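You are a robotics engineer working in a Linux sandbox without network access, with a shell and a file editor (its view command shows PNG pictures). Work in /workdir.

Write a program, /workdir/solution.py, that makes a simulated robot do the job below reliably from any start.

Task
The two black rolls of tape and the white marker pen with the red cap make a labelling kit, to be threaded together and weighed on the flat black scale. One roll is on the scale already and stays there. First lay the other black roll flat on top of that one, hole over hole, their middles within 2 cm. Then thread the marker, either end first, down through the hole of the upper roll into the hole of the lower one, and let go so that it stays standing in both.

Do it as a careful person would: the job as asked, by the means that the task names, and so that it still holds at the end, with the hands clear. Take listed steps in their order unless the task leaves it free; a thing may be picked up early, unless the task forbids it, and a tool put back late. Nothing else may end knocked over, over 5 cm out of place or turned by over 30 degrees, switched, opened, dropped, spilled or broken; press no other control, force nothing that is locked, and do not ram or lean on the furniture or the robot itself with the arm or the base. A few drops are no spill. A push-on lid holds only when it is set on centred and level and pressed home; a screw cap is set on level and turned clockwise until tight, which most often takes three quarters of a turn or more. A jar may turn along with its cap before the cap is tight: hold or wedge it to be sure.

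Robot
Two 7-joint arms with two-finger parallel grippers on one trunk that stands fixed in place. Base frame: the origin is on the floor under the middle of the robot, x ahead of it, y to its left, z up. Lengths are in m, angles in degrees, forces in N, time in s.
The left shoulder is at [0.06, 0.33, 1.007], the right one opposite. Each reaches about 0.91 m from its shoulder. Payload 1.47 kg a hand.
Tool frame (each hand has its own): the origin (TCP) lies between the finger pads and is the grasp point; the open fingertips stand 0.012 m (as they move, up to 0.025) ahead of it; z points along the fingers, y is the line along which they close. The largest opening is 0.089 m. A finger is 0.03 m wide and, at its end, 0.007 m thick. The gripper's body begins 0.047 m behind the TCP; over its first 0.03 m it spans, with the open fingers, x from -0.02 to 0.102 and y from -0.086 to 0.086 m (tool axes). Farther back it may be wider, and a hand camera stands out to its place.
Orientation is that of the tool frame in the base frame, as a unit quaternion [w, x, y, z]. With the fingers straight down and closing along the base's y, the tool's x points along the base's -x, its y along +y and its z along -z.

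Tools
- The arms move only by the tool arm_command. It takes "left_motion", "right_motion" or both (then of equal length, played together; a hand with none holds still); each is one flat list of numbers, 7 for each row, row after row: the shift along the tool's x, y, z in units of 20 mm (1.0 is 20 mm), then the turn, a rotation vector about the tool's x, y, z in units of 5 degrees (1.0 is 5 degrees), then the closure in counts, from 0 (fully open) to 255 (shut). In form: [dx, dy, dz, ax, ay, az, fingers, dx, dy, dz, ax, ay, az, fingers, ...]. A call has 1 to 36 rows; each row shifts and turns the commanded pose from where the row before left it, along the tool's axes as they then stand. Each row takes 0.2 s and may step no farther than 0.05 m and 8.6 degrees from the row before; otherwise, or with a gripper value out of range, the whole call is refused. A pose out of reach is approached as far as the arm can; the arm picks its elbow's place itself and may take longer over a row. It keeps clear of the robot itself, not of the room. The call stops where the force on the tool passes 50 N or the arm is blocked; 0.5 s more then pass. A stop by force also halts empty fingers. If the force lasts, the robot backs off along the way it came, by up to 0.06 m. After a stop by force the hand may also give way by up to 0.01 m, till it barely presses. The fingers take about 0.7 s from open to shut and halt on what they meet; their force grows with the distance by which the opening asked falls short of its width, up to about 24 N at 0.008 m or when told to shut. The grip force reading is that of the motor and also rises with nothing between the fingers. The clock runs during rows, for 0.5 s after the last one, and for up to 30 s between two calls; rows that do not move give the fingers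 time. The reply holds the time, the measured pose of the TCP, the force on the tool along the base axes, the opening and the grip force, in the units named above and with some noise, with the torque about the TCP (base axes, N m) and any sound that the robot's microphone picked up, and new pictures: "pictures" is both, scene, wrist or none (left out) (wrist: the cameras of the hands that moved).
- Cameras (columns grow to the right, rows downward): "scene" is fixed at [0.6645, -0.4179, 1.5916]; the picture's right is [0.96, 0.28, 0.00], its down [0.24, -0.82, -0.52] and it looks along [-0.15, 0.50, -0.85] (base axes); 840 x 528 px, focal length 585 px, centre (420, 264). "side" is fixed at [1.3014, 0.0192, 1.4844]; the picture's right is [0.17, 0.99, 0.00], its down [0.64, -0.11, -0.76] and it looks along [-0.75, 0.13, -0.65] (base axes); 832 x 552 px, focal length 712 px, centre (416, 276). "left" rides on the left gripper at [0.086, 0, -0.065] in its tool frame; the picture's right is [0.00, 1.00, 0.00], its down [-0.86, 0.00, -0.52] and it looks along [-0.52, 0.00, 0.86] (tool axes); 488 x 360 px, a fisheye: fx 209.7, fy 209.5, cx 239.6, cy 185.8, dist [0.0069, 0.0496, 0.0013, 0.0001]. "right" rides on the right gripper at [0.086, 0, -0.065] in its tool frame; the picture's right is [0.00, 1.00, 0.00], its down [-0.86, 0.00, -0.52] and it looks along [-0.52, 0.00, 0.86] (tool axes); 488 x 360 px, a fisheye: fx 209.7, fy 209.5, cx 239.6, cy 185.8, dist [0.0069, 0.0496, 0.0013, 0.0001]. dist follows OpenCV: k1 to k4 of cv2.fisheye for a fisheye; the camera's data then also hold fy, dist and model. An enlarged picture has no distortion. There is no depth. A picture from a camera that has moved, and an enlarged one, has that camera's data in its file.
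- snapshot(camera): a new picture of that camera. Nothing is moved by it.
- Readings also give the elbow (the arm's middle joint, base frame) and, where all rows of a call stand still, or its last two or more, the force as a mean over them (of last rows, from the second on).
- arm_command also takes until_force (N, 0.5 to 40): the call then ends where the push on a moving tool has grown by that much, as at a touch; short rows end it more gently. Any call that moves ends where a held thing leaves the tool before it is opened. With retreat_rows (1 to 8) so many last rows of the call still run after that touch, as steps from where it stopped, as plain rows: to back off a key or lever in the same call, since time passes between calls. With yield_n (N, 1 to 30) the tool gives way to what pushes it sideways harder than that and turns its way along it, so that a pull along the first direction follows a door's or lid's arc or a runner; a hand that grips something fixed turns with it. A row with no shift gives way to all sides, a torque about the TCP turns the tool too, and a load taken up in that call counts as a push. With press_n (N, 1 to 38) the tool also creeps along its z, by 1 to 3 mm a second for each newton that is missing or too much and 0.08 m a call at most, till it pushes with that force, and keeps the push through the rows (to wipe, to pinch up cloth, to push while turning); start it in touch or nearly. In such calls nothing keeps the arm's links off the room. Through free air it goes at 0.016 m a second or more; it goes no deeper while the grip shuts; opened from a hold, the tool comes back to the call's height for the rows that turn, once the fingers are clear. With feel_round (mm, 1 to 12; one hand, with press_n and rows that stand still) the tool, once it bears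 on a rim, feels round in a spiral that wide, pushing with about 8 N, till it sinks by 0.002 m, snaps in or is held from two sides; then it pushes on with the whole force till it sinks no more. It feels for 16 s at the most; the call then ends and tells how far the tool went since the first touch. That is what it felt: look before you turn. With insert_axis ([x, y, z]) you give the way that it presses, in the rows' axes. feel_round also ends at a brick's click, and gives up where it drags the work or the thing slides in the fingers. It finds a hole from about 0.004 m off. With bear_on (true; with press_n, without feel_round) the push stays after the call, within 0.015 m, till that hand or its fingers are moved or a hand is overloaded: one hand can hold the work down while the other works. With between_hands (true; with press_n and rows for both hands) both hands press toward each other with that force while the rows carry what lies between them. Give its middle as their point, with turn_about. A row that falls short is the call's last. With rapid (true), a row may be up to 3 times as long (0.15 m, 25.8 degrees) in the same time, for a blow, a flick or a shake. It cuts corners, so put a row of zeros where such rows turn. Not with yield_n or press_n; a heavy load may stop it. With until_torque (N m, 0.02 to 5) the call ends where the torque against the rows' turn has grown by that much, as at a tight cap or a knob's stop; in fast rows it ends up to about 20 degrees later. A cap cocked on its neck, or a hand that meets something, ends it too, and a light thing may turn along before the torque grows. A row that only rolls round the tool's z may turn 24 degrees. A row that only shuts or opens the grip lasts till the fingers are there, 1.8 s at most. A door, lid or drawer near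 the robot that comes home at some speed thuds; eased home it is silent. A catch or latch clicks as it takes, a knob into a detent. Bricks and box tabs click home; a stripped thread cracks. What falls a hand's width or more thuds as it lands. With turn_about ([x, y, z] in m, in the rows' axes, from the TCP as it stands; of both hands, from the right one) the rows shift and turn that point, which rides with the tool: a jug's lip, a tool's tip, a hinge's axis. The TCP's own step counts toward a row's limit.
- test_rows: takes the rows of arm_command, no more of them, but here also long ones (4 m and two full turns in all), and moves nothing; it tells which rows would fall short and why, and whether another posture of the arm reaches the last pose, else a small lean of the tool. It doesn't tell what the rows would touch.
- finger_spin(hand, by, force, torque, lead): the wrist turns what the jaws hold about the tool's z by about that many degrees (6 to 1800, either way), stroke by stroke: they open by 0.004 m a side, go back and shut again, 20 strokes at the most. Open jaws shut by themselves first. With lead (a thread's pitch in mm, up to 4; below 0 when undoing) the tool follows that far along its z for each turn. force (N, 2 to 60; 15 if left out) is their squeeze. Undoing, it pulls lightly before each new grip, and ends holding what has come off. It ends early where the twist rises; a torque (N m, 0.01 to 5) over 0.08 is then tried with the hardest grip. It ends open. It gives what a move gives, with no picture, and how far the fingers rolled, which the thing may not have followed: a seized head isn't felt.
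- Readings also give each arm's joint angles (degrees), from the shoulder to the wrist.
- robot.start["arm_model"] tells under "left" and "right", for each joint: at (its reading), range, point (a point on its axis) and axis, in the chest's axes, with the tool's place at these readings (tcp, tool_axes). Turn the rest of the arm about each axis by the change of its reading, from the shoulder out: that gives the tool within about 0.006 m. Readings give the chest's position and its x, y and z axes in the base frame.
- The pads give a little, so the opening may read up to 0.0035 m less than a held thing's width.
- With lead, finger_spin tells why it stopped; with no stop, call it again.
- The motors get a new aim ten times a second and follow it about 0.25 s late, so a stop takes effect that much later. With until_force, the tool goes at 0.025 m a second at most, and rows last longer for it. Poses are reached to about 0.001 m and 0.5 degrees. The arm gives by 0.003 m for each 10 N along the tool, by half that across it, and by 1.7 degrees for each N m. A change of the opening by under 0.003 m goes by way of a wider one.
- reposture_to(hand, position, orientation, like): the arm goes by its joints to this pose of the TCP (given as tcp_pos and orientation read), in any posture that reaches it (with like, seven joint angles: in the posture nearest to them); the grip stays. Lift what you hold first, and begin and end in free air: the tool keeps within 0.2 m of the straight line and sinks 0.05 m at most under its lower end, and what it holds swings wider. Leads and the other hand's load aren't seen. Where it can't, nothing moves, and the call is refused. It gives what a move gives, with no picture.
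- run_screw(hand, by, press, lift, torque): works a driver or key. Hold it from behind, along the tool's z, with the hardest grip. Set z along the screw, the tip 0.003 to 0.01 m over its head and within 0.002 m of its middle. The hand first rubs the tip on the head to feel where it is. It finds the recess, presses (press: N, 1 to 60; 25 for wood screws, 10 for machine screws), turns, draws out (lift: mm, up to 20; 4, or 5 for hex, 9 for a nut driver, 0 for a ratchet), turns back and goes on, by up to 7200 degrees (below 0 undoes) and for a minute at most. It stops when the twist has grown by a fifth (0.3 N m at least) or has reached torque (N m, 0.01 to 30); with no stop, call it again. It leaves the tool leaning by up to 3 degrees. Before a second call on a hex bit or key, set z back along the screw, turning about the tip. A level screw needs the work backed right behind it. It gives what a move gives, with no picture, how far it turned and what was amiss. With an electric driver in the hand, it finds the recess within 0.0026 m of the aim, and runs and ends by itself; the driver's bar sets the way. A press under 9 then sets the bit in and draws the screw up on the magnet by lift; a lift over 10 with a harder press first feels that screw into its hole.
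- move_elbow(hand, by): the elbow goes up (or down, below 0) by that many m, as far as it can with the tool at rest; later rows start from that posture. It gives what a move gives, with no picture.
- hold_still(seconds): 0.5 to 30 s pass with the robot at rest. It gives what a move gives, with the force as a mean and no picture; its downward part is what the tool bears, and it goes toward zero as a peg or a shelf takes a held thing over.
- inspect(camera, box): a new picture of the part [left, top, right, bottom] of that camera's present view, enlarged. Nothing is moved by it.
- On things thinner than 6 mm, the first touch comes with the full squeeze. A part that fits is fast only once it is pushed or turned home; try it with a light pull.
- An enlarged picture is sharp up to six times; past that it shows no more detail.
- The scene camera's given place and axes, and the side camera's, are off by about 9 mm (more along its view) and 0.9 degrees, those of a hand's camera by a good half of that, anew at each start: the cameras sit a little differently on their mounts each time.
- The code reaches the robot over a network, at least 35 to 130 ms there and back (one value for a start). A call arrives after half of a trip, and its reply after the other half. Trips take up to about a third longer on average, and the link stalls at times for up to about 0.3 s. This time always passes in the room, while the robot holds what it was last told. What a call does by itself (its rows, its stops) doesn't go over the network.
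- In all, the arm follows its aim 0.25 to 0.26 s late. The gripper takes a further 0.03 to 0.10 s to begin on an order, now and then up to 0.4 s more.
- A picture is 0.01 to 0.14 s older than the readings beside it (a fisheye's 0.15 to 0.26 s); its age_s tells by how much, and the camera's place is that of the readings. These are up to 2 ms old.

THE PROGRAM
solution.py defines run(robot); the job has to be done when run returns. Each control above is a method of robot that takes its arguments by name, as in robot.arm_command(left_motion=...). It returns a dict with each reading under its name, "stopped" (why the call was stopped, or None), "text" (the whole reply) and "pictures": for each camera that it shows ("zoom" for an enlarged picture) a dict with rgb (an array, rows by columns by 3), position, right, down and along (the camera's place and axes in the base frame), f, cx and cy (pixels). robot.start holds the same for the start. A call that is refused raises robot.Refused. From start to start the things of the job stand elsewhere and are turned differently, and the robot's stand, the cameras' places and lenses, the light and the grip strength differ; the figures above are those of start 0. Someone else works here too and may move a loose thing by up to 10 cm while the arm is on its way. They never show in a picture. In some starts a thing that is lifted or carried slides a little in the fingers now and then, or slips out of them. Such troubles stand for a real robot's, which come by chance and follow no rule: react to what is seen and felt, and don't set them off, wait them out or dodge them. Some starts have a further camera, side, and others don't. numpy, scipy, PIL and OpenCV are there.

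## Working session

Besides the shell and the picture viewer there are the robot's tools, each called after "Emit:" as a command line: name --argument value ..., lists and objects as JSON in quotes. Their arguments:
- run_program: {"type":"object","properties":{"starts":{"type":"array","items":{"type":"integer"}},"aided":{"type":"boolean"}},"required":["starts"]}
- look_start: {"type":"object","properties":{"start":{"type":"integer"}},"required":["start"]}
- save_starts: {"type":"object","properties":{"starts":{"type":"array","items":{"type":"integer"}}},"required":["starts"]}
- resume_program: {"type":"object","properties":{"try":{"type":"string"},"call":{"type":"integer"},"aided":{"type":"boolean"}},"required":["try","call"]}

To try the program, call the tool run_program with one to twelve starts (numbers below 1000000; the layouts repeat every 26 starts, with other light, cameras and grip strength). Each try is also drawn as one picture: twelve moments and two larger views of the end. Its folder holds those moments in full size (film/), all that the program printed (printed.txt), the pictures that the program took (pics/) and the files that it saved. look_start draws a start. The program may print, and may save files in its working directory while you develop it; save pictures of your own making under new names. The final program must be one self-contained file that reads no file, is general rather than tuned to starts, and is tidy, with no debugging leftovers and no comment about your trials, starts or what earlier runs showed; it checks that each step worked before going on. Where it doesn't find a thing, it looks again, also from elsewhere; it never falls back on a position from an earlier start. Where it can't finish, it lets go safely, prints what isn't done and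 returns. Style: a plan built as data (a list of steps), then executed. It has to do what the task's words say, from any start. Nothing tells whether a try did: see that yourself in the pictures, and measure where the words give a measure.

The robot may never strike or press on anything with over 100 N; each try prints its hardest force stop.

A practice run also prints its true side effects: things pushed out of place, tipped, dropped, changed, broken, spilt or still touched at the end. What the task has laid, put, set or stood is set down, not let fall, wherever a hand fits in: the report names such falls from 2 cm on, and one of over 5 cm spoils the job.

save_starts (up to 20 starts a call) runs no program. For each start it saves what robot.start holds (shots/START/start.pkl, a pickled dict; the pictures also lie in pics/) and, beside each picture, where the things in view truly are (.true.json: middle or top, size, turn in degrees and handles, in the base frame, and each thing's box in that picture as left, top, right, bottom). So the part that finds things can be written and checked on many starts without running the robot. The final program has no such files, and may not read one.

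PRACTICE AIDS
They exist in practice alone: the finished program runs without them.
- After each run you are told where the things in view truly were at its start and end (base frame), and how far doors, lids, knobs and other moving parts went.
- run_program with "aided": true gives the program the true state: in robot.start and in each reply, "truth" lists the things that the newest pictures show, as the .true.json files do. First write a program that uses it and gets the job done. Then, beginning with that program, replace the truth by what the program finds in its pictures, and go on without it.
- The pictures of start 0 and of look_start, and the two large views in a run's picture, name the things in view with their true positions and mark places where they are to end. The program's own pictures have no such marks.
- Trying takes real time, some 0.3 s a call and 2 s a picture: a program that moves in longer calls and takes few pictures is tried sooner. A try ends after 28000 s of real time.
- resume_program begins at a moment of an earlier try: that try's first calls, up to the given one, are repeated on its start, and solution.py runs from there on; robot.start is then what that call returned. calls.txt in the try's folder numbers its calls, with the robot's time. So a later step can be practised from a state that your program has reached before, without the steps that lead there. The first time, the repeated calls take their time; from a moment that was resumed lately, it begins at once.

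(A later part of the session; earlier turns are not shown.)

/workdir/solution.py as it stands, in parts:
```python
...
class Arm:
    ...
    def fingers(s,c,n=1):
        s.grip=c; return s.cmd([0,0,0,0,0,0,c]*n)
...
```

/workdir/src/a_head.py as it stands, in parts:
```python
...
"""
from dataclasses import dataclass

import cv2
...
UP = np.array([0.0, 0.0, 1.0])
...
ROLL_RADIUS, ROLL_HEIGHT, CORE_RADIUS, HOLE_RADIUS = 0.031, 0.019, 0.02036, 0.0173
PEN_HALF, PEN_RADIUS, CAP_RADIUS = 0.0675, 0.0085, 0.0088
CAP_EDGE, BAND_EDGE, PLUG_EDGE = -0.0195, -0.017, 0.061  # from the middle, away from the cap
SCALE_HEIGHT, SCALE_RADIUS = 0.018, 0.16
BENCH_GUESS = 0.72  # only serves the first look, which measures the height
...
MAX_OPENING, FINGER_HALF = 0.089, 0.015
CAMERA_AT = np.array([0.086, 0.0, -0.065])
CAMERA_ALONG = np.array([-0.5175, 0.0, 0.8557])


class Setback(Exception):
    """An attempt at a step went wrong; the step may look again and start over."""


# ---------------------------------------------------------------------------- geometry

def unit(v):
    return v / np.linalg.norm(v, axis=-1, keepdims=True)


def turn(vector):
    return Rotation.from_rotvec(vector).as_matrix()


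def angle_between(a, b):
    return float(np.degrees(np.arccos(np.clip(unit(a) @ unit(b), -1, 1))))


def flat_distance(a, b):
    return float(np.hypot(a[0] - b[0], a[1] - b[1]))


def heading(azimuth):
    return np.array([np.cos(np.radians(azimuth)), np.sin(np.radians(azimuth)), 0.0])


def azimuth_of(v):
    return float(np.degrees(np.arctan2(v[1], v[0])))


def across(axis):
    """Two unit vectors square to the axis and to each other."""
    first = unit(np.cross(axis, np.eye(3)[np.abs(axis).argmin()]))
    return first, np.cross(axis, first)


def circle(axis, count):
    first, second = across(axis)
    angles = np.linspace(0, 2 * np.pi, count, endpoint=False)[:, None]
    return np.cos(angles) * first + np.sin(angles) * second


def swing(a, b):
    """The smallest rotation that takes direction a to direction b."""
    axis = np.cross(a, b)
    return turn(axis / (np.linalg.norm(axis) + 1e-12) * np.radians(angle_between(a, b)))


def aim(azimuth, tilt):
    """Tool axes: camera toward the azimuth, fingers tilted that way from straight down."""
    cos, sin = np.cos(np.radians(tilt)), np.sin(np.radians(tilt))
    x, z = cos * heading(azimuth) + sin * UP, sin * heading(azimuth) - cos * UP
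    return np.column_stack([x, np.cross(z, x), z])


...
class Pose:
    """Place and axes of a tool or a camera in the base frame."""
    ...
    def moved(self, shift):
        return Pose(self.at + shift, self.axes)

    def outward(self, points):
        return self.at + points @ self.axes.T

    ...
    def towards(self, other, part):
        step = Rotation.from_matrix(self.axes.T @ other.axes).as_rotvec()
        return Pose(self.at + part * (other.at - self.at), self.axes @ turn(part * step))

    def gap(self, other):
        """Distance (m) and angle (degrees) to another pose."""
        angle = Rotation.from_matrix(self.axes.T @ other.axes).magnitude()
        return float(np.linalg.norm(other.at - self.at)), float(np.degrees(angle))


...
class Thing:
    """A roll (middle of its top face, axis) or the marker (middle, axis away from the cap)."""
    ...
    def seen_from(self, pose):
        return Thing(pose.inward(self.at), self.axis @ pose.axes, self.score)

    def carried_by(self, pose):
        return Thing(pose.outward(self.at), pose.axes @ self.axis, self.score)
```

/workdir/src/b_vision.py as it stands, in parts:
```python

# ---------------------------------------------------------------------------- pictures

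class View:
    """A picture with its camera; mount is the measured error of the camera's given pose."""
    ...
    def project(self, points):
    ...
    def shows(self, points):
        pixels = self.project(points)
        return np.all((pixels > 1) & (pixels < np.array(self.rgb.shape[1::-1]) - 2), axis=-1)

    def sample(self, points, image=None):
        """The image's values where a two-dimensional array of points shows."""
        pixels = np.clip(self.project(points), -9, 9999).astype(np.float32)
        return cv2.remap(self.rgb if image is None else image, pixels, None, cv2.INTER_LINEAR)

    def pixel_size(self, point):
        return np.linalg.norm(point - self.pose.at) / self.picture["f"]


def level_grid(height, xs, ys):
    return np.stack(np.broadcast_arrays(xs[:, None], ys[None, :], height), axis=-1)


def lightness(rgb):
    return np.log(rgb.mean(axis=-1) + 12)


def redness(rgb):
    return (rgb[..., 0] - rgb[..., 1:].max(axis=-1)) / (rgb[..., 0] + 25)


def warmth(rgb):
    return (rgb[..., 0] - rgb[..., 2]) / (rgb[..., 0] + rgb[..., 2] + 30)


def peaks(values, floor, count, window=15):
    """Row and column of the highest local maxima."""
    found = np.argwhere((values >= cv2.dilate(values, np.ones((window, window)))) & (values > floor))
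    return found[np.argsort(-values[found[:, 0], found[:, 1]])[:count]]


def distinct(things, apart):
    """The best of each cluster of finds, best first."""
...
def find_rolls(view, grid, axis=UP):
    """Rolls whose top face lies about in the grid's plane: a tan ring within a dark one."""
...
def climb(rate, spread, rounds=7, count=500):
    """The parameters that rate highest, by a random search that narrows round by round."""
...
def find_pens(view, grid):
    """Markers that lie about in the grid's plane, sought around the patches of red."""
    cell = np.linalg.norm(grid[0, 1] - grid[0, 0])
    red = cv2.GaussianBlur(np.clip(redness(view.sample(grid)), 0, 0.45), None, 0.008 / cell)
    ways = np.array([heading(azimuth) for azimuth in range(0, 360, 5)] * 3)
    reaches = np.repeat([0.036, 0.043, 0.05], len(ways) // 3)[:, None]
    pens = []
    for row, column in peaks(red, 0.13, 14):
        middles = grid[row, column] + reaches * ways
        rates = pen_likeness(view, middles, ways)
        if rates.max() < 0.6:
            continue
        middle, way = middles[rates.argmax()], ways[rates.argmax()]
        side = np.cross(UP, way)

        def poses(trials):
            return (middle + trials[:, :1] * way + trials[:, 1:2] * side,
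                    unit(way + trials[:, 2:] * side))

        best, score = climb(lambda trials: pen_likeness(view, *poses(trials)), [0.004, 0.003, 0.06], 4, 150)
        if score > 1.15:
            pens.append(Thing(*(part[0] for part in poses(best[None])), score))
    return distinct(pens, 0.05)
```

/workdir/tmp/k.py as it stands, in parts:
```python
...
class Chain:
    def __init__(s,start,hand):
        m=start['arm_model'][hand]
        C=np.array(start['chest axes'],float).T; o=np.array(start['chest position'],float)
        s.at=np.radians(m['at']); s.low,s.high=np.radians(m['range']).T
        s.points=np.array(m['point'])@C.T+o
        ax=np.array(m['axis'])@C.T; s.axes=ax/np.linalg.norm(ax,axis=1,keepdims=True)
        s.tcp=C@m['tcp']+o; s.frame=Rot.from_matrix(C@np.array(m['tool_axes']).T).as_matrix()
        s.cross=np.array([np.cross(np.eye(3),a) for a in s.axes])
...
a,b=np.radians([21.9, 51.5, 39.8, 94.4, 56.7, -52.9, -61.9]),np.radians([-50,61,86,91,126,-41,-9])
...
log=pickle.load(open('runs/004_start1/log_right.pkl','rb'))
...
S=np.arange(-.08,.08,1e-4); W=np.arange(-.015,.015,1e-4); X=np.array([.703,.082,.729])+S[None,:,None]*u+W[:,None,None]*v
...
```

```bash
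cd /workdir; sed -i 's/if score > 1.15:/if score > 1.4:/' src/b_vision.py; cat > src/c_fit.py <<'E'

def fit_roll(view, guess):
    """The roll's pose from the outer edge of its core, or None if no such edge is there."""
    image = cv2.GaussianBlur(lightness(view.rgb) + warmth(view.rgb), None, 1.0)
    first, second = across(guess.axis)
    roll, inliers = guess, 0.0

    def posed(values):
        return Thing(guess.at + values[:3], unit(guess.axis + values[3] * first + values[4] * second))

    def misses(values, rays):
        trial = posed(values)
        offset = trial.at - view.pose.at
        hits = rays * ((offset @ trial.axis) / (rays @ trial.axis))[:, None]
        radial = np.linalg.norm(hits - offset, axis=1) - CORE_RADIUS
        return np.concatenate([radial / view.pixel_size(trial.at), values[3:] / 0.3])

    values = np.zeros(5)
    for span in (0.007, 0.004, 0.0015, 0.001):
        radii = CORE_RADIUS + np.linspace(-span, span, 61)
        spokes = roll.at + circle(roll.axis, 72)[:, None] * radii[None, :, None]
        step = max(3 * view.pixel_size(roll.at) / 2, 0.0005) * circle(roll.axis, 72)[:, None]
        drop = view.sample(spokes - step, image) - view.sample(spokes + step, image)
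        weights = np.maximum(drop - 0.8 * drop.max(axis=1, keepdims=True), 1e-9)
        edge = np.einsum("ij,ijk->ik", weights, spokes) / weights.sum(axis=1, keepdims=True)
        rays = (edge - view.pose.at)[(drop.max(axis=1) > 0.25) & view.shows(edge)]
        if len(rays) < 30:
            return None
        fit = least_squares(misses, values, args=(rays,), loss="cauchy", f_scale=0.7,
                            x_scale=[1e-3, 1e-3, 1e-3, 0.05, 0.05])
        values, roll = fit.x, posed(fit.x)
        inliers = np.sum(np.abs(fit.fun[:-2]) < 1.0) / 72
    return Thing(roll.at, roll.axis, inliers) if inliers > 0.55 else None


def pen_edge_rates(view, middles, axes, step, hidden):
    """How strongly the picture shows the outline and colour borders of each marker pose."""
    blur = max(0.7, 0.6 * step / view.pixel_size(middles[0]))
    rgb = cv2.GaussianBlur(view.rgb, None, blur)
    red, light = np.clip(redness(rgb) / 0.45, 0, 1), lightness(rgb)
    side = unit(np.cross(axes, view.pose.at - middles))[:, None]
    front = np.cross(side, axes[:, None])

    def centres(stations):
        return middles[:, None] + axes[:, None] * np.asarray(stations)[None, :, None]

    def contrast(image, points, outward, scale):
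        change = view.sample(points - step * outward, image) - view.sample(points + step * outward, image)
        return (np.tanh(change / scale) * (view.shows(points) & ~hidden(points))).sum(axis=1)

    def outline(image, stations, radius, scale):
        return sum(contrast(image, centres(stations) + radius * way, way, scale) for way in (side, -side))

    def border(image, station, radius, way, scale, facing=1.0):
        arc = np.array([-0.5, -0.25, 0.0, 0.25, 0.5])[None, :, None]
        points = centres([station]) + radius * (side * arc + facing * front * np.sqrt(1 - arc ** 2))
        return contrast(image, points, way * axes[:, None], scale)

    def end(way, radius):
        beyond = way * np.sum((view.pose.at - middles) * axes, axis=1) > PEN_HALF
        return border(red, way * PEN_HALF, radius, way, 1.0, np.where(beyond, -1.0, 1.0)[:, None, None])

    return (outline(red, np.linspace(-0.061, -0.023, 9), CAP_RADIUS, 1.0)
            + outline(light, np.linspace(-0.013, 0.058, 15), PEN_RADIUS, 0.5)
            + outline(red, [0.063, 0.065], PEN_RADIUS, 1.0)
            + border(red, CAP_EDGE, CAP_RADIUS, 1, 1.0) + border(light, BAND_EDGE, PEN_RADIUS, -1, 0.8)
            + border(red, PLUG_EDGE, PEN_RADIUS, -1, 1.0) + end(1, PEN_RADIUS) + end(-1, 0.007))


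def fit_pen(view, guess, spread, hidden=lambda points: np.zeros(points.shape[:-1], bool)):
    """The marker's pose near a guess. Spread: shifts along it, sideways, and toward the camera,
    then its turns sideways and toward the camera."""
    side = unit(np.cross(guess.axis, view.pose.at - guess.at))
    frame = np.array([guess.axis, side, np.cross(side, guess.axis)])
    spread = np.array(spread)

    def poses(trials):
        return guess.at + trials[:, :3] @ frame, unit(guess.axis + trials[:, 3:] @ frame[1:])

    def rate(trials, step):
        return pen_edge_rates(view, *poses(trials), step, hidden) - 0.15 * np.sum((trials / spread) ** 2, axis=1)

    rough, _ = climb(lambda trials: rate(trials, 0.002), spread, 5, 1500)
    narrow = np.minimum(spread, [0.0015, 0.0006, 0.003, 0.015, 0.05])
    step = max(0.0005, 1.5 * view.pixel_size(guess.at))
    fine, score = climb(lambda trials: rate(rough + trials, step), narrow, 8, 400)
    return Thing(*(part[0] for part in poses((rough + fine)[None])), score)


def solve_mount(pictures, cores):
    """A hand camera's mounting error from several sights of one core (in each camera's axes).
    Also gives the core's place and the largest disagreement between the sights."""
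    cameras = [View(picture).pose for picture in pictures]

    def errors(values):
        return np.array([(camera.inward(values[6:]) - values[:3]) @ turn(values[3:6]) - core
                         for camera, core in zip(cameras, cores)])

    def misses(values):
        error, sight = errors(values), unit(np.array(cores))
        depth = np.sum(error * sight, axis=1, keepdims=True) * sight
        return np.concatenate([((error - depth) / 0.0002 + depth / 0.0006).ravel(),
                               values[:3] / 0.004, values[3:6] / 0.009])

    first = np.concatenate([np.zeros(6), cameras[0].outward(cores[0])])
    values = least_squares(misses, first, x_scale=1e-3).x
    return values[:6], values[6:], float(np.linalg.norm(errors(values), axis=1).max())

E
cat > src/d_room.py <<'E'

# ---------------------------------------------------------------------------- free space

def fingertip(opening):
    """How far the fingertips stand ahead of the TCP; they swing forward as they close."""
    return np.sqrt(0.055 ** 2 - (opening / 2 - 0.009) ** 2) - 0.0296


def hand_points(opening):
    """Points on the hand's surface in the tool frame."""
    tip, half = fingertip(opening), opening / 2
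    finger = [(x, half + out, tip - back) for x in (-FINGER_HALF, 0, FINGER_HALF)
              for out, back in ((0, 0), (0.007, 0), (0.007, 0.01), (0.014, 0.014), (0.015, 0.028),
                                (0.018, 0.043))]
    links = [(x, y, z) for x in (-0.009, 0.009)
             for y, z in ((half + 0.035, tip - 0.058), (0.065 + half / 2, -0.05 - half * 0.4))]
    body = [(x * depth, y, z) for x in (-1, 1) for y in (0.01, 0.053)
            for depth, z in ((0.024, -0.047), (0.032, -0.1), (0.04, -0.15))]
    wrist = [(x * 0.045, 0.035, z) for x in (-1, 1) for z in (-0.2, -0.26)]
    fittings = [(-0.056, 0.018, -0.08), (-0.056, 0.018, -0.125), (0.098, 0.013, -0.058),
                (0.11, 0.013, -0.08), (0.076, 0.013, -0.072)]
    points = np.array(finger + links + body + wrist + fittings)
    return np.vstack([points, points * [1, -1, 1]])


def roll_points(roll):
    rim = roll.at + ROLL_RADIUS * circle(roll.axis, 16)
    return np.vstack([rim, rim - ROLL_HEIGHT * roll.axis])


def pen_hull(pen):
    rim = pen.at + (CAP_RADIUS + 0.001) * circle(pen.axis, 6)
    return np.vstack([rim + station * pen.axis for station in np.linspace(-PEN_HALF, PEN_HALF, 5)])


def bare_bench(view, seeds):
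    """Mask of the plain surface that spreads from the seeds, across the painted line too."""
    rgb = cv2.GaussianBlur(view.rgb, None, 1.2)
    light = lightness(rgb)
    tint = np.log(rgb + 12) - light[..., None]
    slope = np.hypot(*np.gradient(light)) + np.hypot(*np.gradient(tint[..., 0] - tint[..., 2]))
    columns, rows = view.project(seeds[view.shows(seeds)]).astype(int).T
    plain = slope[rows, columns] < 0.012
    if plain.sum() < 8:
        return np.zeros(light.shape, np.uint8)
    rows, columns = rows[plain], columns[plain]
    shade = light - np.quantile(light[rows, columns], 0.6)
    hue = np.linalg.norm(tint - np.median(tint[rows, columns], axis=0), axis=-1)
    grey = (slope < 0.022) & (hue < 0.09) & (shade > -0.6) & (shade < 0.3)
    yellow = (tint[..., :2].min(axis=-1) - tint[..., 2] > 0.35) & (shade > -0.3) & (redness(rgb) < 0.25)
    mask = grey.astype(np.uint8) | cv2.dilate(yellow.astype(np.uint8), np.ones((9, 9), np.uint8))
    mask = cv2.morphologyEx(mask, cv2.MORPH_OPEN, np.ones((5, 5), np.uint8))
    count, labels = cv2.connectedComponents(mask, connectivity=4)
    seeded = np.bincount(labels[rows, columns], minlength=count) >= max(3, 0.08 * len(rows))
    seeded[0] = False
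    return cv2.morphologyEx(seeded[labels].astype(np.uint8), cv2.MORPH_CLOSE, np.ones((3, 3), np.uint8))


class Room:
    """What is known of the bench. A place counts as free where a camera saw bare bench behind it."""

    def __init__(self):
        self.bench = BENCH_GUESS
        self.base = self.roll = self.pen = None
        self.seeds = np.zeros((0, 2))
        self.sights = []
        self.front, self.right_end = np.inf, np.inf

    def grid(self, height):
        return level_grid(self.bench + height, np.arange(0.3, 1.05, 0.002), np.arange(-0.7, 0.7, 0.002))

    def sow_seeds(self):
        """Mark places that are mostly bare bench: around the loose things and between the things."""
        places = np.array([self.base.at, self.pen.at, self.roll.at])
        between = [a + part * (b - a) for a, b in zip(places, np.roll(places, 1, axis=0))
                   for part in np.linspace(0, 1, 25)]
        seeds = np.vstack([between] + [place + radius * circle(UP, 24) for place in places[1:]
                                       for radius in (0.055, 0.085)])[:, :2]
        seeds = seeds[np.linalg.norm(seeds - self.base.at[:2], axis=1) > SCALE_RADIUS - 0.02]
        self.seeds = np.vstack([self.seeds, seeds])

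    def add(self, view, doubt=0.0, wanted=None):
        """Take in a picture whose camera may be off by doubt; wanted outlines the thing to grasp."""
        mask = bare_bench(view, np.column_stack([self.seeds, np.full(len(self.seeds), self.bench)]))
        if not mask.any():
            return
        places = self.grid(0.0)[::4, ::4]
        bare = places[view.sample(places, mask) > 0]
        if len(bare) > 200:
            self.front = min(self.front, np.quantile(bare[:, 0], 0.005) + doubt)
            self.right_end = min(self.right_end, np.quantile(bare[:, 1], 0.005) + doubt)
        if wanted is not None:
            outline = cv2.convexHull(np.clip(view.project(wanted), -999, 1999).astype(np.int32))
            cv2.fillConvexPoly(mask, outline, 1)
            cv2.polylines(mask, [outline], True, 1, 9 + int(0.006 / view.pixel_size(wanted[0])))
        mask[[0, -1]] = mask[:, [0, -1]] = 0
        depth = cv2.distanceTransform(mask, cv2.DIST_L2, 5) - cv2.distanceTransform(1 - mask, cv2.DIST_L2, 5)
        self.sights.append((view, depth, doubt))

    def seen_free(self, points):
        """How far each point is from anything but bare bench, in the picture that shows it best."""
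        free = np.full(points.shape[:-1], -0.02)
        for view, depth, doubt in self.sights:
            size = np.linalg.norm(points - view.pose.at, axis=-1) / view.picture["f"]
            free = np.maximum(free, np.where(view.shows(points), view.sample(points, depth) * size - doubt, -1))
        return free

    def beyond_end(self, points):
        """How far points stand out past the bench's right end, where its frame rises."""
        limit = min(self.right_end + 0.04, self.base.at[1] - 0.11)
        front = self.front if np.isfinite(self.front) else self.base.at[0] - 0.25
        return np.minimum(limit - points[..., 1], points[..., 0] - front + 0.03)

    def from_things(self, points, wanted):
        """Distance of points from the rolls and the marker, other than the wanted one."""
        gaps = [np.full(points.shape[:-1], 1.0)]
        for roll in (self.base, self.roll):
            if roll is not None and roll is not wanted:
                offset = points - roll.at
                gaps.append(np.maximum(np.linalg.norm(offset[..., :2], axis=-1) - ROLL_RADIUS, offset[..., 2]))
        if self.pen is not None and self.pen is not wanted:
            offset = points - self.pen.at
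            along = np.clip(offset @ self.pen.axis, -PEN_HALF, PEN_HALF)[..., None]
            gaps.append(np.linalg.norm(offset - along * self.pen.axis, axis=-1) - CAP_RADIUS)
        return np.min(gaps, axis=0)

    def risk(self, poses, shape, wanted=None):
        """For each pose of a shape (points in the tool frame), a cost for what it might touch."""
        points = np.array([pose.outward(shape) for pose in poses])
        height = points[..., 2] - self.bench
        free = self.seen_free(points)
        free[points[..., 0] < self.front] = 1.0
        over_scale = np.linalg.norm(points[..., :2] - self.base.at[:2], axis=-1) < SCALE_RADIUS
        free[over_scale] = np.maximum(free, height - SCALE_HEIGHT - 0.008)[over_scale]
        odds = np.interp(height, [0.025, 0.04, 0.07, 0.1, 0.15], [1.0, 0.55, 0.4, 0.15, 0.0])
        unknown = odds * np.interp(free, [-0.008, 0.0, 0.005, 0.03], [6.0, 3.0, 0.8, 0.0])
        known = np.interp(self.from_things(points, wanted), [-0.005, 0.002, 0.015], [12.0, 3.0, 0.0])
        barred = 20.0 * ((height < 0) | (self.beyond_end(points) > 0))
        costs = unknown + known + barred
        return 0.6 * costs.max(axis=1) + 4 * costs.mean(axis=1)

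E
cat > src/e_arm.py <<'E'

# ---------------------------------------------------------------------------- arms

class Chain:
    """Kinematics of one arm, for many postures at a time."""

    def __init__(self, start, hand):
        model = start["arm_model"][hand]
        chest = Pose(np.array(start["chest position"]), np.array(start["chest axes"]).T)
        self.rest = np.radians(model["at"])
        self.low, self.high = np.radians(model["range"]).T
        self.pivots = chest.outward(np.array(model["point"]))
        self.hinges = unit(np.array(model["axis"]) @ chest.axes.T)
        self.tool = Pose(chest.outward(np.array(model["tcp"])), chest.axes @ np.array(model["tool_axes"]).T)
        self.shoulder = self.pivots[0]

    def forward(self, joints):
        """Tool places and axes, and each joint's pivot and hinge."""
        rotation, shift = np.tile(np.eye(3), (len(joints), 1, 1)), np.zeros((len(joints), 3))
        pivots, hinges = [], []
        for pivot, hinge, angle in zip(self.pivots, self.hinges, (joints - self.rest).T):
            pivots.append(rotation @ pivot + shift)
            hinges.append(rotation @ hinge)
            skew, angle = np.cross(np.eye(3), hinge), angle[:, None, None]
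            rotation = rotation @ (np.eye(3) + np.sin(angle) * skew + (1 - np.cos(angle)) * (skew @ skew))
            shift = pivots[-1] - rotation @ pivot
        return rotation @ self.tool.at + shift, rotation @ self.tool.axes, np.stack(pivots, 1), np.stack(hinges, 1)

    def poses(self, joints):
        return [Pose(at, axes) for at, axes in zip(*self.forward(joints)[:2])]

    def inverse(self, at, axes, joints, rounds):
        """Joints for the given tool poses, from the given joints on, and what they miss by."""
        for _ in range(rounds):
            now_at, now_axes, pivots, hinges = self.forward(joints)
            error = np.hstack([at - now_at, 0.15 * np.cross(now_axes, axes, axis=1).sum(axis=2)])
            slopes = np.concatenate([np.cross(hinges, now_at[:, None] - pivots), 0.3 * hinges], axis=2)
            normal = slopes.transpose(0, 2, 1) @ slopes + 3e-4 * np.eye(6)
            change = (slopes @ np.linalg.solve(normal, error[..., None]))[..., 0]
            change *= np.minimum(1, 0.4 / (np.abs(change).max(axis=1, keepdims=True) + 1e-9))
            joints = np.clip(joints + change, self.low + 0.1, self.high - 0.1)
        return joints, np.linalg.norm(at - now_at, axis=1) + 0.2 * np.linalg.norm(axes - now_axes, axis=(1, 2))

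    def strain(self, joints, room):
        """A cost for postures near a limit, stretched out, or with elbow or wrist badly placed."""
        pivots = self.forward(joints)[2]
        elbow, wrist = pivots[:, 3], pivots[:, 4]
        margins = np.degrees(np.minimum(joints - self.low, self.high - joints))
        shortfalls = [np.maximum(0, 1 - margins / 35).sum(axis=1) * 2,
                      (np.linalg.norm(wrist - self.shoulder, axis=1) - 0.6) / 0.035,
                      (self.shoulder[2] + 0.06 - elbow[:, 2]) / 0.1,
                      (0.14 - elbow[:, 1] * np.sign(self.shoulder[1])) / 0.06,
                      (room.bench + 0.15 - wrist[:, 2]) / 0.035,
                      (room.beyond_end(wrist) + 0.06) / 0.015,
                      (room.beyond_end((wrist + elbow) / 2 + [0.06, 0, 0]) + 0.06) / 0.015,
                      0.8 - np.abs(np.degrees(joints[:, 5])) / 25,
                      (40 - np.degrees(joints[:, 3])) / 15]
        return np.sum(np.maximum(0, shortfalls) ** 2, axis=0)

    def postures(self, courses, now, room, tries=14):
        """For each course (a list of poses), first postures and their costs, best first.
        The cost is infinite where the arm cannot follow the course from that posture."""
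        random = np.random.default_rng(1)
        seeds = np.radians([0, 30, 0, 95, 0, 30, 0] + random.normal(size=(tries, 7)) * [25, 15, 30, 15, 70, 40, 90])
        seeds[0] = now
        joints, worst, first = np.tile(seeds, (len(courses), 1)), 0.0, None
        for poses in zip(*courses):
            at = np.repeat([pose.at for pose in poses], tries, axis=0)
            axes = np.repeat([pose.axes for pose in poses], tries, axis=0)
            joints, miss = self.inverse(at, axes, joints, 40 if first is None else 14)
            first = joints if first is None else first
            worst = np.maximum(worst, np.where(miss < 0.001, self.strain(joints, room), np.inf))
        costs = (worst + 0.07 * np.abs(first - now).sum(axis=1)).reshape(-1, tries)
        order = np.argsort(costs, axis=1)
        return (np.take_along_axis(first.reshape(-1, tries, 7), order[..., None], axis=1),
                np.take_along_axis(costs, order, axis=1))


class Arm:
    """One arm with its gripper and camera."""

    def __init__(self, robot, name, room):
        self.robot, self.name, self.room = robot, name, room
        self.chain = Chain(robot.start, name)
        self.readings = robot.start
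        self.goal = self.pose
        self.opening = MAX_OPENING
        self.lens = robot.start["pictures"][name]
        self.camera_axes = self.pose.axes.T @ View(self.lens).pose.axes
        self.mount, self.calibrated = np.zeros(6), False
        self.load, self.load_shape, self.load_width = None, np.zeros((0, 3)), 0.0
        self.settled, self.parked = True, False

    @property
    def pose(self):
        w, x, y, z = self.readings[f"{self.name}_orientation"]
        return Pose(np.array(self.readings[f"{self.name}_tcp_pos"]), Rotation.from_quat([x, y, z, w]).as_matrix())

    @property
    def joints(self):
        return np.radians(self.readings[f"{self.name}_joint angles"])

    @property
    def width(self):
        return self.readings[f"{self.name}_grip_width"]

    @property
    def shape(self):
        return np.vstack([hand_points(max(self.width, 0.0)), self.load_shape])

    def bearing(self, point):
        return azimuth_of(point - self.chain.shoulder)

    def postures(self, courses, tries=14):
        return self.chain.postures(courses, self.joints, self.room, tries)

    def take_in(self, reply):
        """Keep a move's readings and notice a load that is gone."""
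        self.readings, self.settled, self.parked = reply, False, False
        distance, angle = self.pose.gap(self.goal)
        short = distance > 0.006 or angle > 3
        if reply["stopped"] or short:
            self.goal = self.pose
        if self.load is not None and self.width < 0.5 * self.load_width:
            self.drop_load()
            raise Slipped(self.pose.at)
        return reply["stopped"] or ("the arm fell short" if short else None)

    def drop_load(self):
        self.load, self.load_shape = None, np.zeros((0, 3))

    def rows(self, poses, step, turn_step):
        """Rows that lead from the commanded pose through the poses, and the pose after each."""
        closure = float(np.clip(255 * (1 - self.opening / MAX_OPENING), 0, 255))
        rows, reached = [], [self.goal]
        for pose in poses:
            origin = reached[-1]
            distance, angle = origin.gap(pose)
            count = max(1, int(np.ceil(max(distance / step, angle / turn_step))))
            for part in np.arange(1, count + 1) / count:
                before, after = reached[-1], origin.towards(pose, part)
                spin = Rotation.from_matrix(before.axes.T @ after.axes).as_rotvec(degrees=True)
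                rows.append([*(before.inward(after.at) / 0.02).tolist(), *(spin / 5).tolist(), closure])
                reached.append(after)
        return rows, reached[1:]

    def can_follow(self, poses):
        rows, _ = self.rows(poses, 1.0, 45.0)
        reply = self.robot.test_rows(**{f"{self.name}_motion": sum(rows, [])})
        return "fall short" not in reply["text"]

    def follow(self, poses, step=0.025, **guards):
        """Move on straight lines through the poses; gives the reason if it stopped early."""
        rows, reached = self.rows(poses, step, 6.0)
        for first in range(0, len(rows), 36):
            self.goal = reached[first:first + 36][-1]
            motion = {f"{self.name}_motion": sum(rows[first:first + 36], [])}
            stopped = self.take_in(self.robot.arm_command(**motion, **guards))
            if stopped:
                return stopped
        return None

    def slide(self, *poses, step=0.025):
        stopped = self.follow(poses, step)
        if stopped:
            raise Setback(f"the {self.name} arm did not get there ({stopped})")

    def line_up(self, pose):
        """Go to a pose and take out the error that is left."""
        self.slide(pose, step=0.015)
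        self.rest()
        distance, angle = self.pose.gap(pose)
        if distance > 0.001 or angle > 0.7:
            self.goal = self.pose.towards(pose, 0.3)
            self.slide(pose)

    def lower(self, depth, step=0.002):
        """Go straight down by up to depth; tells whether something was touched."""
        return bool(self.follow([self.goal.moved(-depth * UP)], step, until_force=2.0))

    def rise(self, height):
        """Go straight up until the lowest point of hand and load is that high above the bench."""
        lack = self.room.bench + height - self.goal.outward(self.shape)[:, 2].min()
        if lack > 0.003:
            self.follow([self.goal.moved(min(lack, 0.01) * UP), self.goal.moved(lack * UP)], 0.018)

    def rest(self, seconds=0.5):
        if not self.settled or seconds > 0.5:
            self.take_in(self.robot.hold_still(seconds=seconds))
            self.settled = True

    def grip(self, *openings):
        for self.opening in openings:
            self.follow([self.goal])

    def route(self, joints):
        """Postures on a near straight way to the given one that keeps its height, or None."""
        start, shape = self.joints, self.shape
        ends = self.chain.poses(np.array([start, joints]))
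        end_points = np.array([pose.outward(shape) for pose in ends])
        floor = min(end_points[..., 2].min(), self.room.bench + 0.12) - 0.012
        wall = max(self.room.beyond_end(end_points).max(), 0.0) + 0.005
        for legs, arch, inward in ((1, 0, 0), (2, 0.01, 0), (3, 0.02, 0), (4, 0.04, 0), (5, 0.04, 0.1)):
            parts = np.linspace(0, 1, legs + 1)[:, None]
            stops = start + parts * (joints - start)
            bow = np.sin(np.pi * parts) * [-inward, inward, arch]
            stops[1:-1] = self.chain.inverse(ends[0].at + parts * (ends[1].at - ends[0].at) + bow,
                                             self.chain.forward(stops)[1], stops, 15)[0][1:-1]
            ways = [self.chain.poses(np.linspace(a, b, 11)) for a, b in zip(stops, stops[1:])]
            points = np.array([pose.outward(shape) for way in ways for pose in way])
            places = np.array([[pose.at for pose in way] for way in ways])
            stray = places - np.linspace(places[:, 0], places[:, -1], 11, axis=1)
            if (points[..., 2].min() > floor and self.room.beyond_end(points).max() < wall
                    and stray[..., 2].min() > -0.035 and np.linalg.norm(stray, axis=-1).max() < 0.07):
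                return stops[1:]
        return None

    def travel(self, pose, *onward):
        """Go through free air to a pose, in a posture from which the onward poses can be followed."""
        for _ in range(3):
            postures, costs = (part[0] for part in self.postures([[pose, *onward]], tries=80))
            before = self.joints
            for joints in postures[np.isfinite(costs)][:25]:
                stops = self.route(joints)
                if stops is not None and self.pass_through(stops, pose):
                    return
                if not np.allclose(before, self.joints, atol=0.02):
                    break
            else:
                break
        raise Setback(f"the {self.name} arm found no way")

    def pass_through(self, stops, last):
        for joints, pose in zip(stops, self.chain.poses(stops)[:-1] + [last]):
            x, y, z, w = Rotation.from_matrix(pose.axes).as_quat().tolist()
            try:
                reply = self.robot.reposture_to(hand=self.name, position=pose.at.tolist(), orientation=[w, x, y, z],
                                                like=np.degrees(joints).tolist())
            except self.robot.Refused:
                return False
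            self.goal = pose
            stopped = self.take_in(reply)
            if stopped:
                raise Setback(f"the {self.name} arm was stopped on its way ({stopped})")
        return True

    def park(self):
        """Draw the hand back in front of its shoulder, clear of the bench and the other arm."""
        if not self.parked:
            self.rise(0.13)
            self.travel(Pose(self.chain.shoulder + [0.3, 0.2 if self.name == "left" else 0.0, 0.03], aim(0, 0)))
            self.parked = True

    def snapshot(self):
        self.rest()
        return View(self.robot.snapshot(camera=self.name)["pictures"][self.name], self.mount)

    def zoom(self, point, radius):
        """An enlarged picture of what lies within radius of the point."""
        self.rest()
        right, down, along = (self.pose.axes @ self.camera_axes).T
        view = View(dict(self.lens, position=self.pose.outward(CAMERA_AT), right=right, down=down, along=along),
                    self.mount)
        rim = view.project(point + radius * circle(unit(point - view.pose.at), 12))
        size = np.array(view.rgb.shape[1::-1])
        low, high = np.clip(rim.min(axis=0), 0, size - 30), np.clip(rim.max(axis=0), 30, size)
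        reply = self.robot.inspect(camera=self.name, box=[*low.tolist(), *high.tolist()])
        return View(reply["pictures"]["zoom"], self.mount)

E
python3 - <<'E'
import re
p='/workdir/src/a_head.py'; s=open(p).read()
s=s.replace('''the step may look again and start over."""
''','''the step may look again and start over."""


class Slipped(Setback):
    """The held thing left the fingers above a known place."""

    def __init__(self, place):
        super().__init__("it slipped out of the fingers")
        self.place = place
''')
open(p,'w').write(s)
E
```

```text
(no output)
```

```bash
cd /workdir; cat > src/f_job.py <<'E'

# ---------------------------------------------------------------------------- grasps

@dataclass
class Grasp:
    """A way to take a thing: fingers tilted toward an azimuth, at a height above its underside."""
    arm: Arm
    azimuth: float
    tilt: float
    opening: float
    height: float
    end: float = 0.0  # marker only: +1 if the plug will point down, -1 if the cap will
    relay: bool = False  # this arm cannot deliver it, and will set it down within better reach

    def on_roll(self, roll):
        axes = aim(self.azimuth, self.tilt)
        behind = min(FINGER_HALF, 0.003 / np.tan(np.radians(self.tilt) + 1e-6))
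        corner = (self.height - ROLL_HEIGHT) * UP - behind * heading(self.azimuth)
        lean = swing(UP, roll.axis)
        return Pose(roll.at + lean @ (corner - axes @ [-FINGER_HALF, 0, fingertip(2 * ROLL_RADIUS)]), lean @ axes)

    def on_pen(self, pen):
        way = self.end * pen.axis
        axes = aim(azimuth_of(way), self.tilt + np.degrees(np.arcsin(way[2])))
        corner = pen.at - 0.009 * way + (self.height - CAP_RADIUS) * np.cross(axes[:, 1], way)
        return Pose(corner - axes @ [-FINGER_HALF, 0, fingertip(2 * PEN_RADIUS)], axes)

    def on(self, thing):
        return self.on_pen(thing) if self.end else self.on_roll(thing)

    def resembles(self, other):
        return (self.arm is other.arm and self.end == other.end and abs(self.tilt - other.tilt) < 8
                and angle_between(heading(self.azimuth), heading(other.azimuth)) < 12
                and self.height == other.height)


def holding(load, at, axis, axes):
    """The tool pose, turned least from the given axes, that gives the load this place and axis."""
    axes = swing(axes @ load.axis, axis) @ axes
    return Pose(at - axes @ load.at, axes)


def pen_upright(load, grasp, tip, azimuth):
    """The tool pose that stands the held marker on a point, the camera on the azimuth's side."""
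    return holding(load, tip + PEN_HALF * UP, -grasp.end * UP, aim(azimuth, grasp.tilt - 90))


def roll_level(load, grasp, top, azimuth):
    return holding(load, top, UP, aim(azimuth, grasp.tilt))


# ---------------------------------------------------------------------------- looking

class Eyes:
    """Finds and measures the things, and keeps the room up to date."""

    def __init__(self, robot, room, arms):
        self.robot, self.room, self.arms = robot, room, arms
        self.fixed = [name for name in ("scene", "side") if name in robot.start["pictures"]]

    def clear_way(self, arm):
        for other in self.arms:
            if other is not arm:
                other.park()

    def fixed_views(self):
        return [View(self.robot.snapshot(camera=name)["pictures"][name]) for name in self.fixed]

    def wider_views(self):
        """Sets of pictures for a search, at ever more effort."""
        yield self.fixed_views()
        self.clear_way(None)
        yield self.fixed_views()
        for arm in self.arms:
            for x, y in ((0.5, 0.25), (0.68, 0.25), (0.68, 0.05), (0.5, 0.05)):
                self.clear_way(arm)
                self.look_at(arm, np.array([x, y * np.sign(arm.chain.shoulder[1]), self.room.bench]), 0.3)
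                yield [arm.snapshot()]

    def find_all(self):
        """Place the three things roughly; the roll on the scale is the one with dark around it."""
        room, rolls, pens, shades = self.room, [], [], []
        first = [View(picture) for picture in self.robot.start["pictures"].values()]
        for views in chain([first], self.wider_views()):
            for view in views:
                pens += find_pens(view, room.grid(PEN_RADIUS))
                for roll in find_rolls(view, room.grid(ROLL_HEIGHT + SCALE_HEIGHT / 2)):
                    rings = roll.at + circle(UP, 36)[None] * np.array([0.026, 0.055, 0.07])[:, None, None]
                    light = lightness(view.sample(rings))
                    rolls.append(roll)
                    shades.append(np.quantile(light[1:], 0.35) - np.median(light[0]))
            votes = [Thing(roll.at, UP, sum(other.score for other in rolls if flat_distance(other.at, roll.at) < 0.06)
                           + roll.score) for roll in rolls]
            pair = distinct(votes, 0.08)[:2]
            if len(pair) == 2 and pens:
                room.base, room.roll = sorted(pair, key=lambda thing: np.mean(
                    [shade for roll, shade in zip(rolls, shades) if flat_distance(roll.at, thing.at) < 0.06]))
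                room.base.at[2] = room.bench + SCALE_HEIGHT + ROLL_HEIGHT
                room.roll.at[2] = room.bench + ROLL_HEIGHT
                room.pen = distinct(pens, 0.05)[0]
                room.sow_seeds()
                for view in first:
                    room.add(view, doubt=0.025)
                return
        raise Setback("the rolls and the marker were not all found")

    def look_at(self, arm, point, height=0.25, unlike=()):
        """Bring the camera above a point, turned differently from the poses in unlike."""
        bearing, poses, costs = arm.bearing(point), [], []
        for back, twist, tilt in product((0, 0.04, 0.1, 0.18, 0.28), range(-75, 76, 25), (5, 20, 32, 45)):
            axes = aim(bearing + twist, tilt)
            camera = np.append(point[:2], self.room.bench + height) - back * heading(bearing)
            if angle_between(point - camera, axes @ CAMERA_ALONG) < 36:
                poses.append(Pose(camera - axes @ CAMERA_AT, axes))
                variety = min([poses[-1].gap(other)[1] for other in unlike] + [50])
                costs.append(12 * back + (abs(tilt - 20) + abs(twist) / 2) / 60 + (50 - variety) / 6)
        costs += arm.postures([[pose] for pose in poses], tries=8)[1][:, 0]
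        costs += self.room.risk(poses, hand_points(MAX_OPENING) * 1.05)
        arm.rise(min(0.11, height - 0.13))
        if arm.opening != MAX_OPENING:
            arm.grip(MAX_OPENING)
        for index in np.argsort(costs)[:4]:
            with suppress(NoWay):
                return arm.travel(poses[index])
        raise Setback(f"the {arm.name} camera cannot get a view")

    def rolls_in(self, view, centre, reach):
        """Measured rolls near a point, be they on the bench, on the scale or on one another."""
        xs, ys = (np.arange(middle - reach, middle + reach, 0.0015) for middle in centre[:2])
        levels = self.room.bench + ROLL_HEIGHT + np.array([0, SCALE_HEIGHT, SCALE_HEIGHT + ROLL_HEIGHT])
        rough = [roll for level in levels for roll in find_rolls(view, level_grid(level, xs, ys))]
        rolls = distinct([roll for roll in (fit_roll(view, guess) for guess in rough) if roll], 0.01)
        for roll in rolls:
            if angle_between(roll.axis, UP) < 9:
                roll.axis = UP
        return sorted(rolls, key=lambda roll: np.linalg.norm(roll.at - centre))

    def roll_near(self, arm, place, reach):
        rolls = self.rolls_in(arm.zoom(place, reach + ROLL_RADIUS), place, reach + ROLL_RADIUS)
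        return rolls[0] if rolls and flat_distance(rolls[0].at, place) < reach else None

    def is_base(self, roll):
        offset = roll.at - self.room.base.at
        return np.hypot(*offset[:2]) < 0.03 and abs(offset[2]) < 0.009

    def calibrate(self, arm, place):
        """Find the hand camera's mounting error from four sides of a roll; gives that roll's place."""
        pictures, cores, poses = [], [], []
        for height, reach in ((0.3, 0.13), (0.21, 0.05), (0.21, 0.05), (0.21, 0.05)):
            self.look_at(arm, place, height, poses)
            view = arm.zoom(place, reach)
            rolls = self.rolls_in(view, place, reach)
            if not rolls:
                raise Lost("a roll is not where it was")
            place = rolls[0].at
            poses.append(arm.pose)
            pictures.append(view.picture)
            cores.append(view.pose.inward(place))
        mount, place, disagreement = solve_mount(pictures, cores)
        if disagreement > 0.002:
            raise Setback("the roll moved while the camera was calibrated on it")
        arm.mount, arm.calibrated = mount, True
        self.room.add(View(pictures[0], mount))
        return place

    def loose_rolls(self, view, centre, reach):
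        return [roll for roll in self.rolls_in(view, centre, reach) if not self.is_base(roll)]

    def pens_in(self, view, centre, reach, hidden):
        """Measured markers that lie near a point, on the bench or on the scale."""
        xs, ys = (np.arange(middle - reach, middle + reach, 0.002) for middle in centre[:2])
        levels = self.room.bench + CAP_RADIUS + np.array([0, SCALE_HEIGHT])
        rough = distinct([pen for level in levels for pen in find_pens(view, level_grid(level, xs, ys))], 0.05)
        pens = [fit_pen(view, guess, [0.004, 0.002, 0.01, 0.03, 0.12], hidden) for guess in rough]
        return [self.resting(pen, view) for pen in pens if pen.score > PEN_PROOF]

    def resting(self, pen, view):
        """A marker measured as nearly level with the bench or the scale is taken to lie on it."""
        for level in self.room.bench + CAP_RADIUS + np.array([0, SCALE_HEIGHT]):
            rays = pen.at + np.outer([-PEN_HALF, PEN_HALF], pen.axis) - view.pose.at
            if np.abs(view.pose.at[2] + rays[:, 2] - level).max() < 0.008:
                ends = view.pose.at + rays * (level - view.pose.at[2]) / rays[:, 2:]
                return Thing(ends.mean(axis=0), unit(ends[1] - ends[0]), pen.score)
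        return pen

    def search(self, kind):
        """Find the loose roll or the marker anew, roughly."""
        room = self.room
        for views in self.wider_views():
            if kind == "pen":
                found = [pen for view in views for pen in find_pens(view, room.grid(PEN_RADIUS))]
            else:
                found = [roll for view in views for roll in find_rolls(view, room.grid(ROLL_HEIGHT))
                         if flat_distance(roll.at, room.base.at) > 0.06]
            for thing in distinct(found, 0.06):
                yield thing

    def study(self, arm, kind):
        """Measure the loose roll or the marker from above, and the bench around it."""
        room = self.room
        for guess in chain([getattr(room, kind)], self.search(kind)):
            for _ in range(2):
                self.clear_way(arm)
                self.look_at(arm, guess.at)
                view = arm.zoom(guess.at, 0.17)
                found = (self.pens_in(view, guess.at, 0.2, arm.hides) if kind == "pen"
                         else self.loose_rolls(view, guess.at, 0.2))
                if not found:
                    break
                centred, guess = flat_distance(found[0].at, guess.at) < 0.05, found[0]
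                setattr(room, kind, guess)
                if centred:
                    room.add(view, wanted=pen_hull(guess) if kind == "pen" else roll_points(guess))
                    room.add(arm.snapshot(), doubt=0.003)
                    return guess
        raise Setback(f"the {kind} is nowhere to be seen")

    def held_roll(self, arm):
        """Measure anew how the roll sits in the fingers."""
        guess = arm.load.carried_by(arm.pose)
        view = arm.zoom(guess.at, 0.055)
        first, second = across(guess.axis)
        steps = np.arange(-0.06, 0.06, 0.001)
        grid = guess.at + steps[:, None, None] * first + steps[None, :, None] * second
        for rough in find_rolls(view, grid, guess.axis) + [guess]:
            roll = fit_roll(view, rough)
            if roll and abs(arm.pose.inward(roll.at)[1]) < 0.006 and np.linalg.norm(roll.at - guess.at) < 0.025:
                return arm.carry(roll, roll_points(roll))
        raise Setback("the roll is not seen in the fingers")

    def held_pen(self, arm, view):
        """Measure anew how the marker sits in the fingers."""
        guess = arm.load.carried_by(arm.pose)
        pens = [fit_pen(view, guess, spread, arm.hides) for spread in
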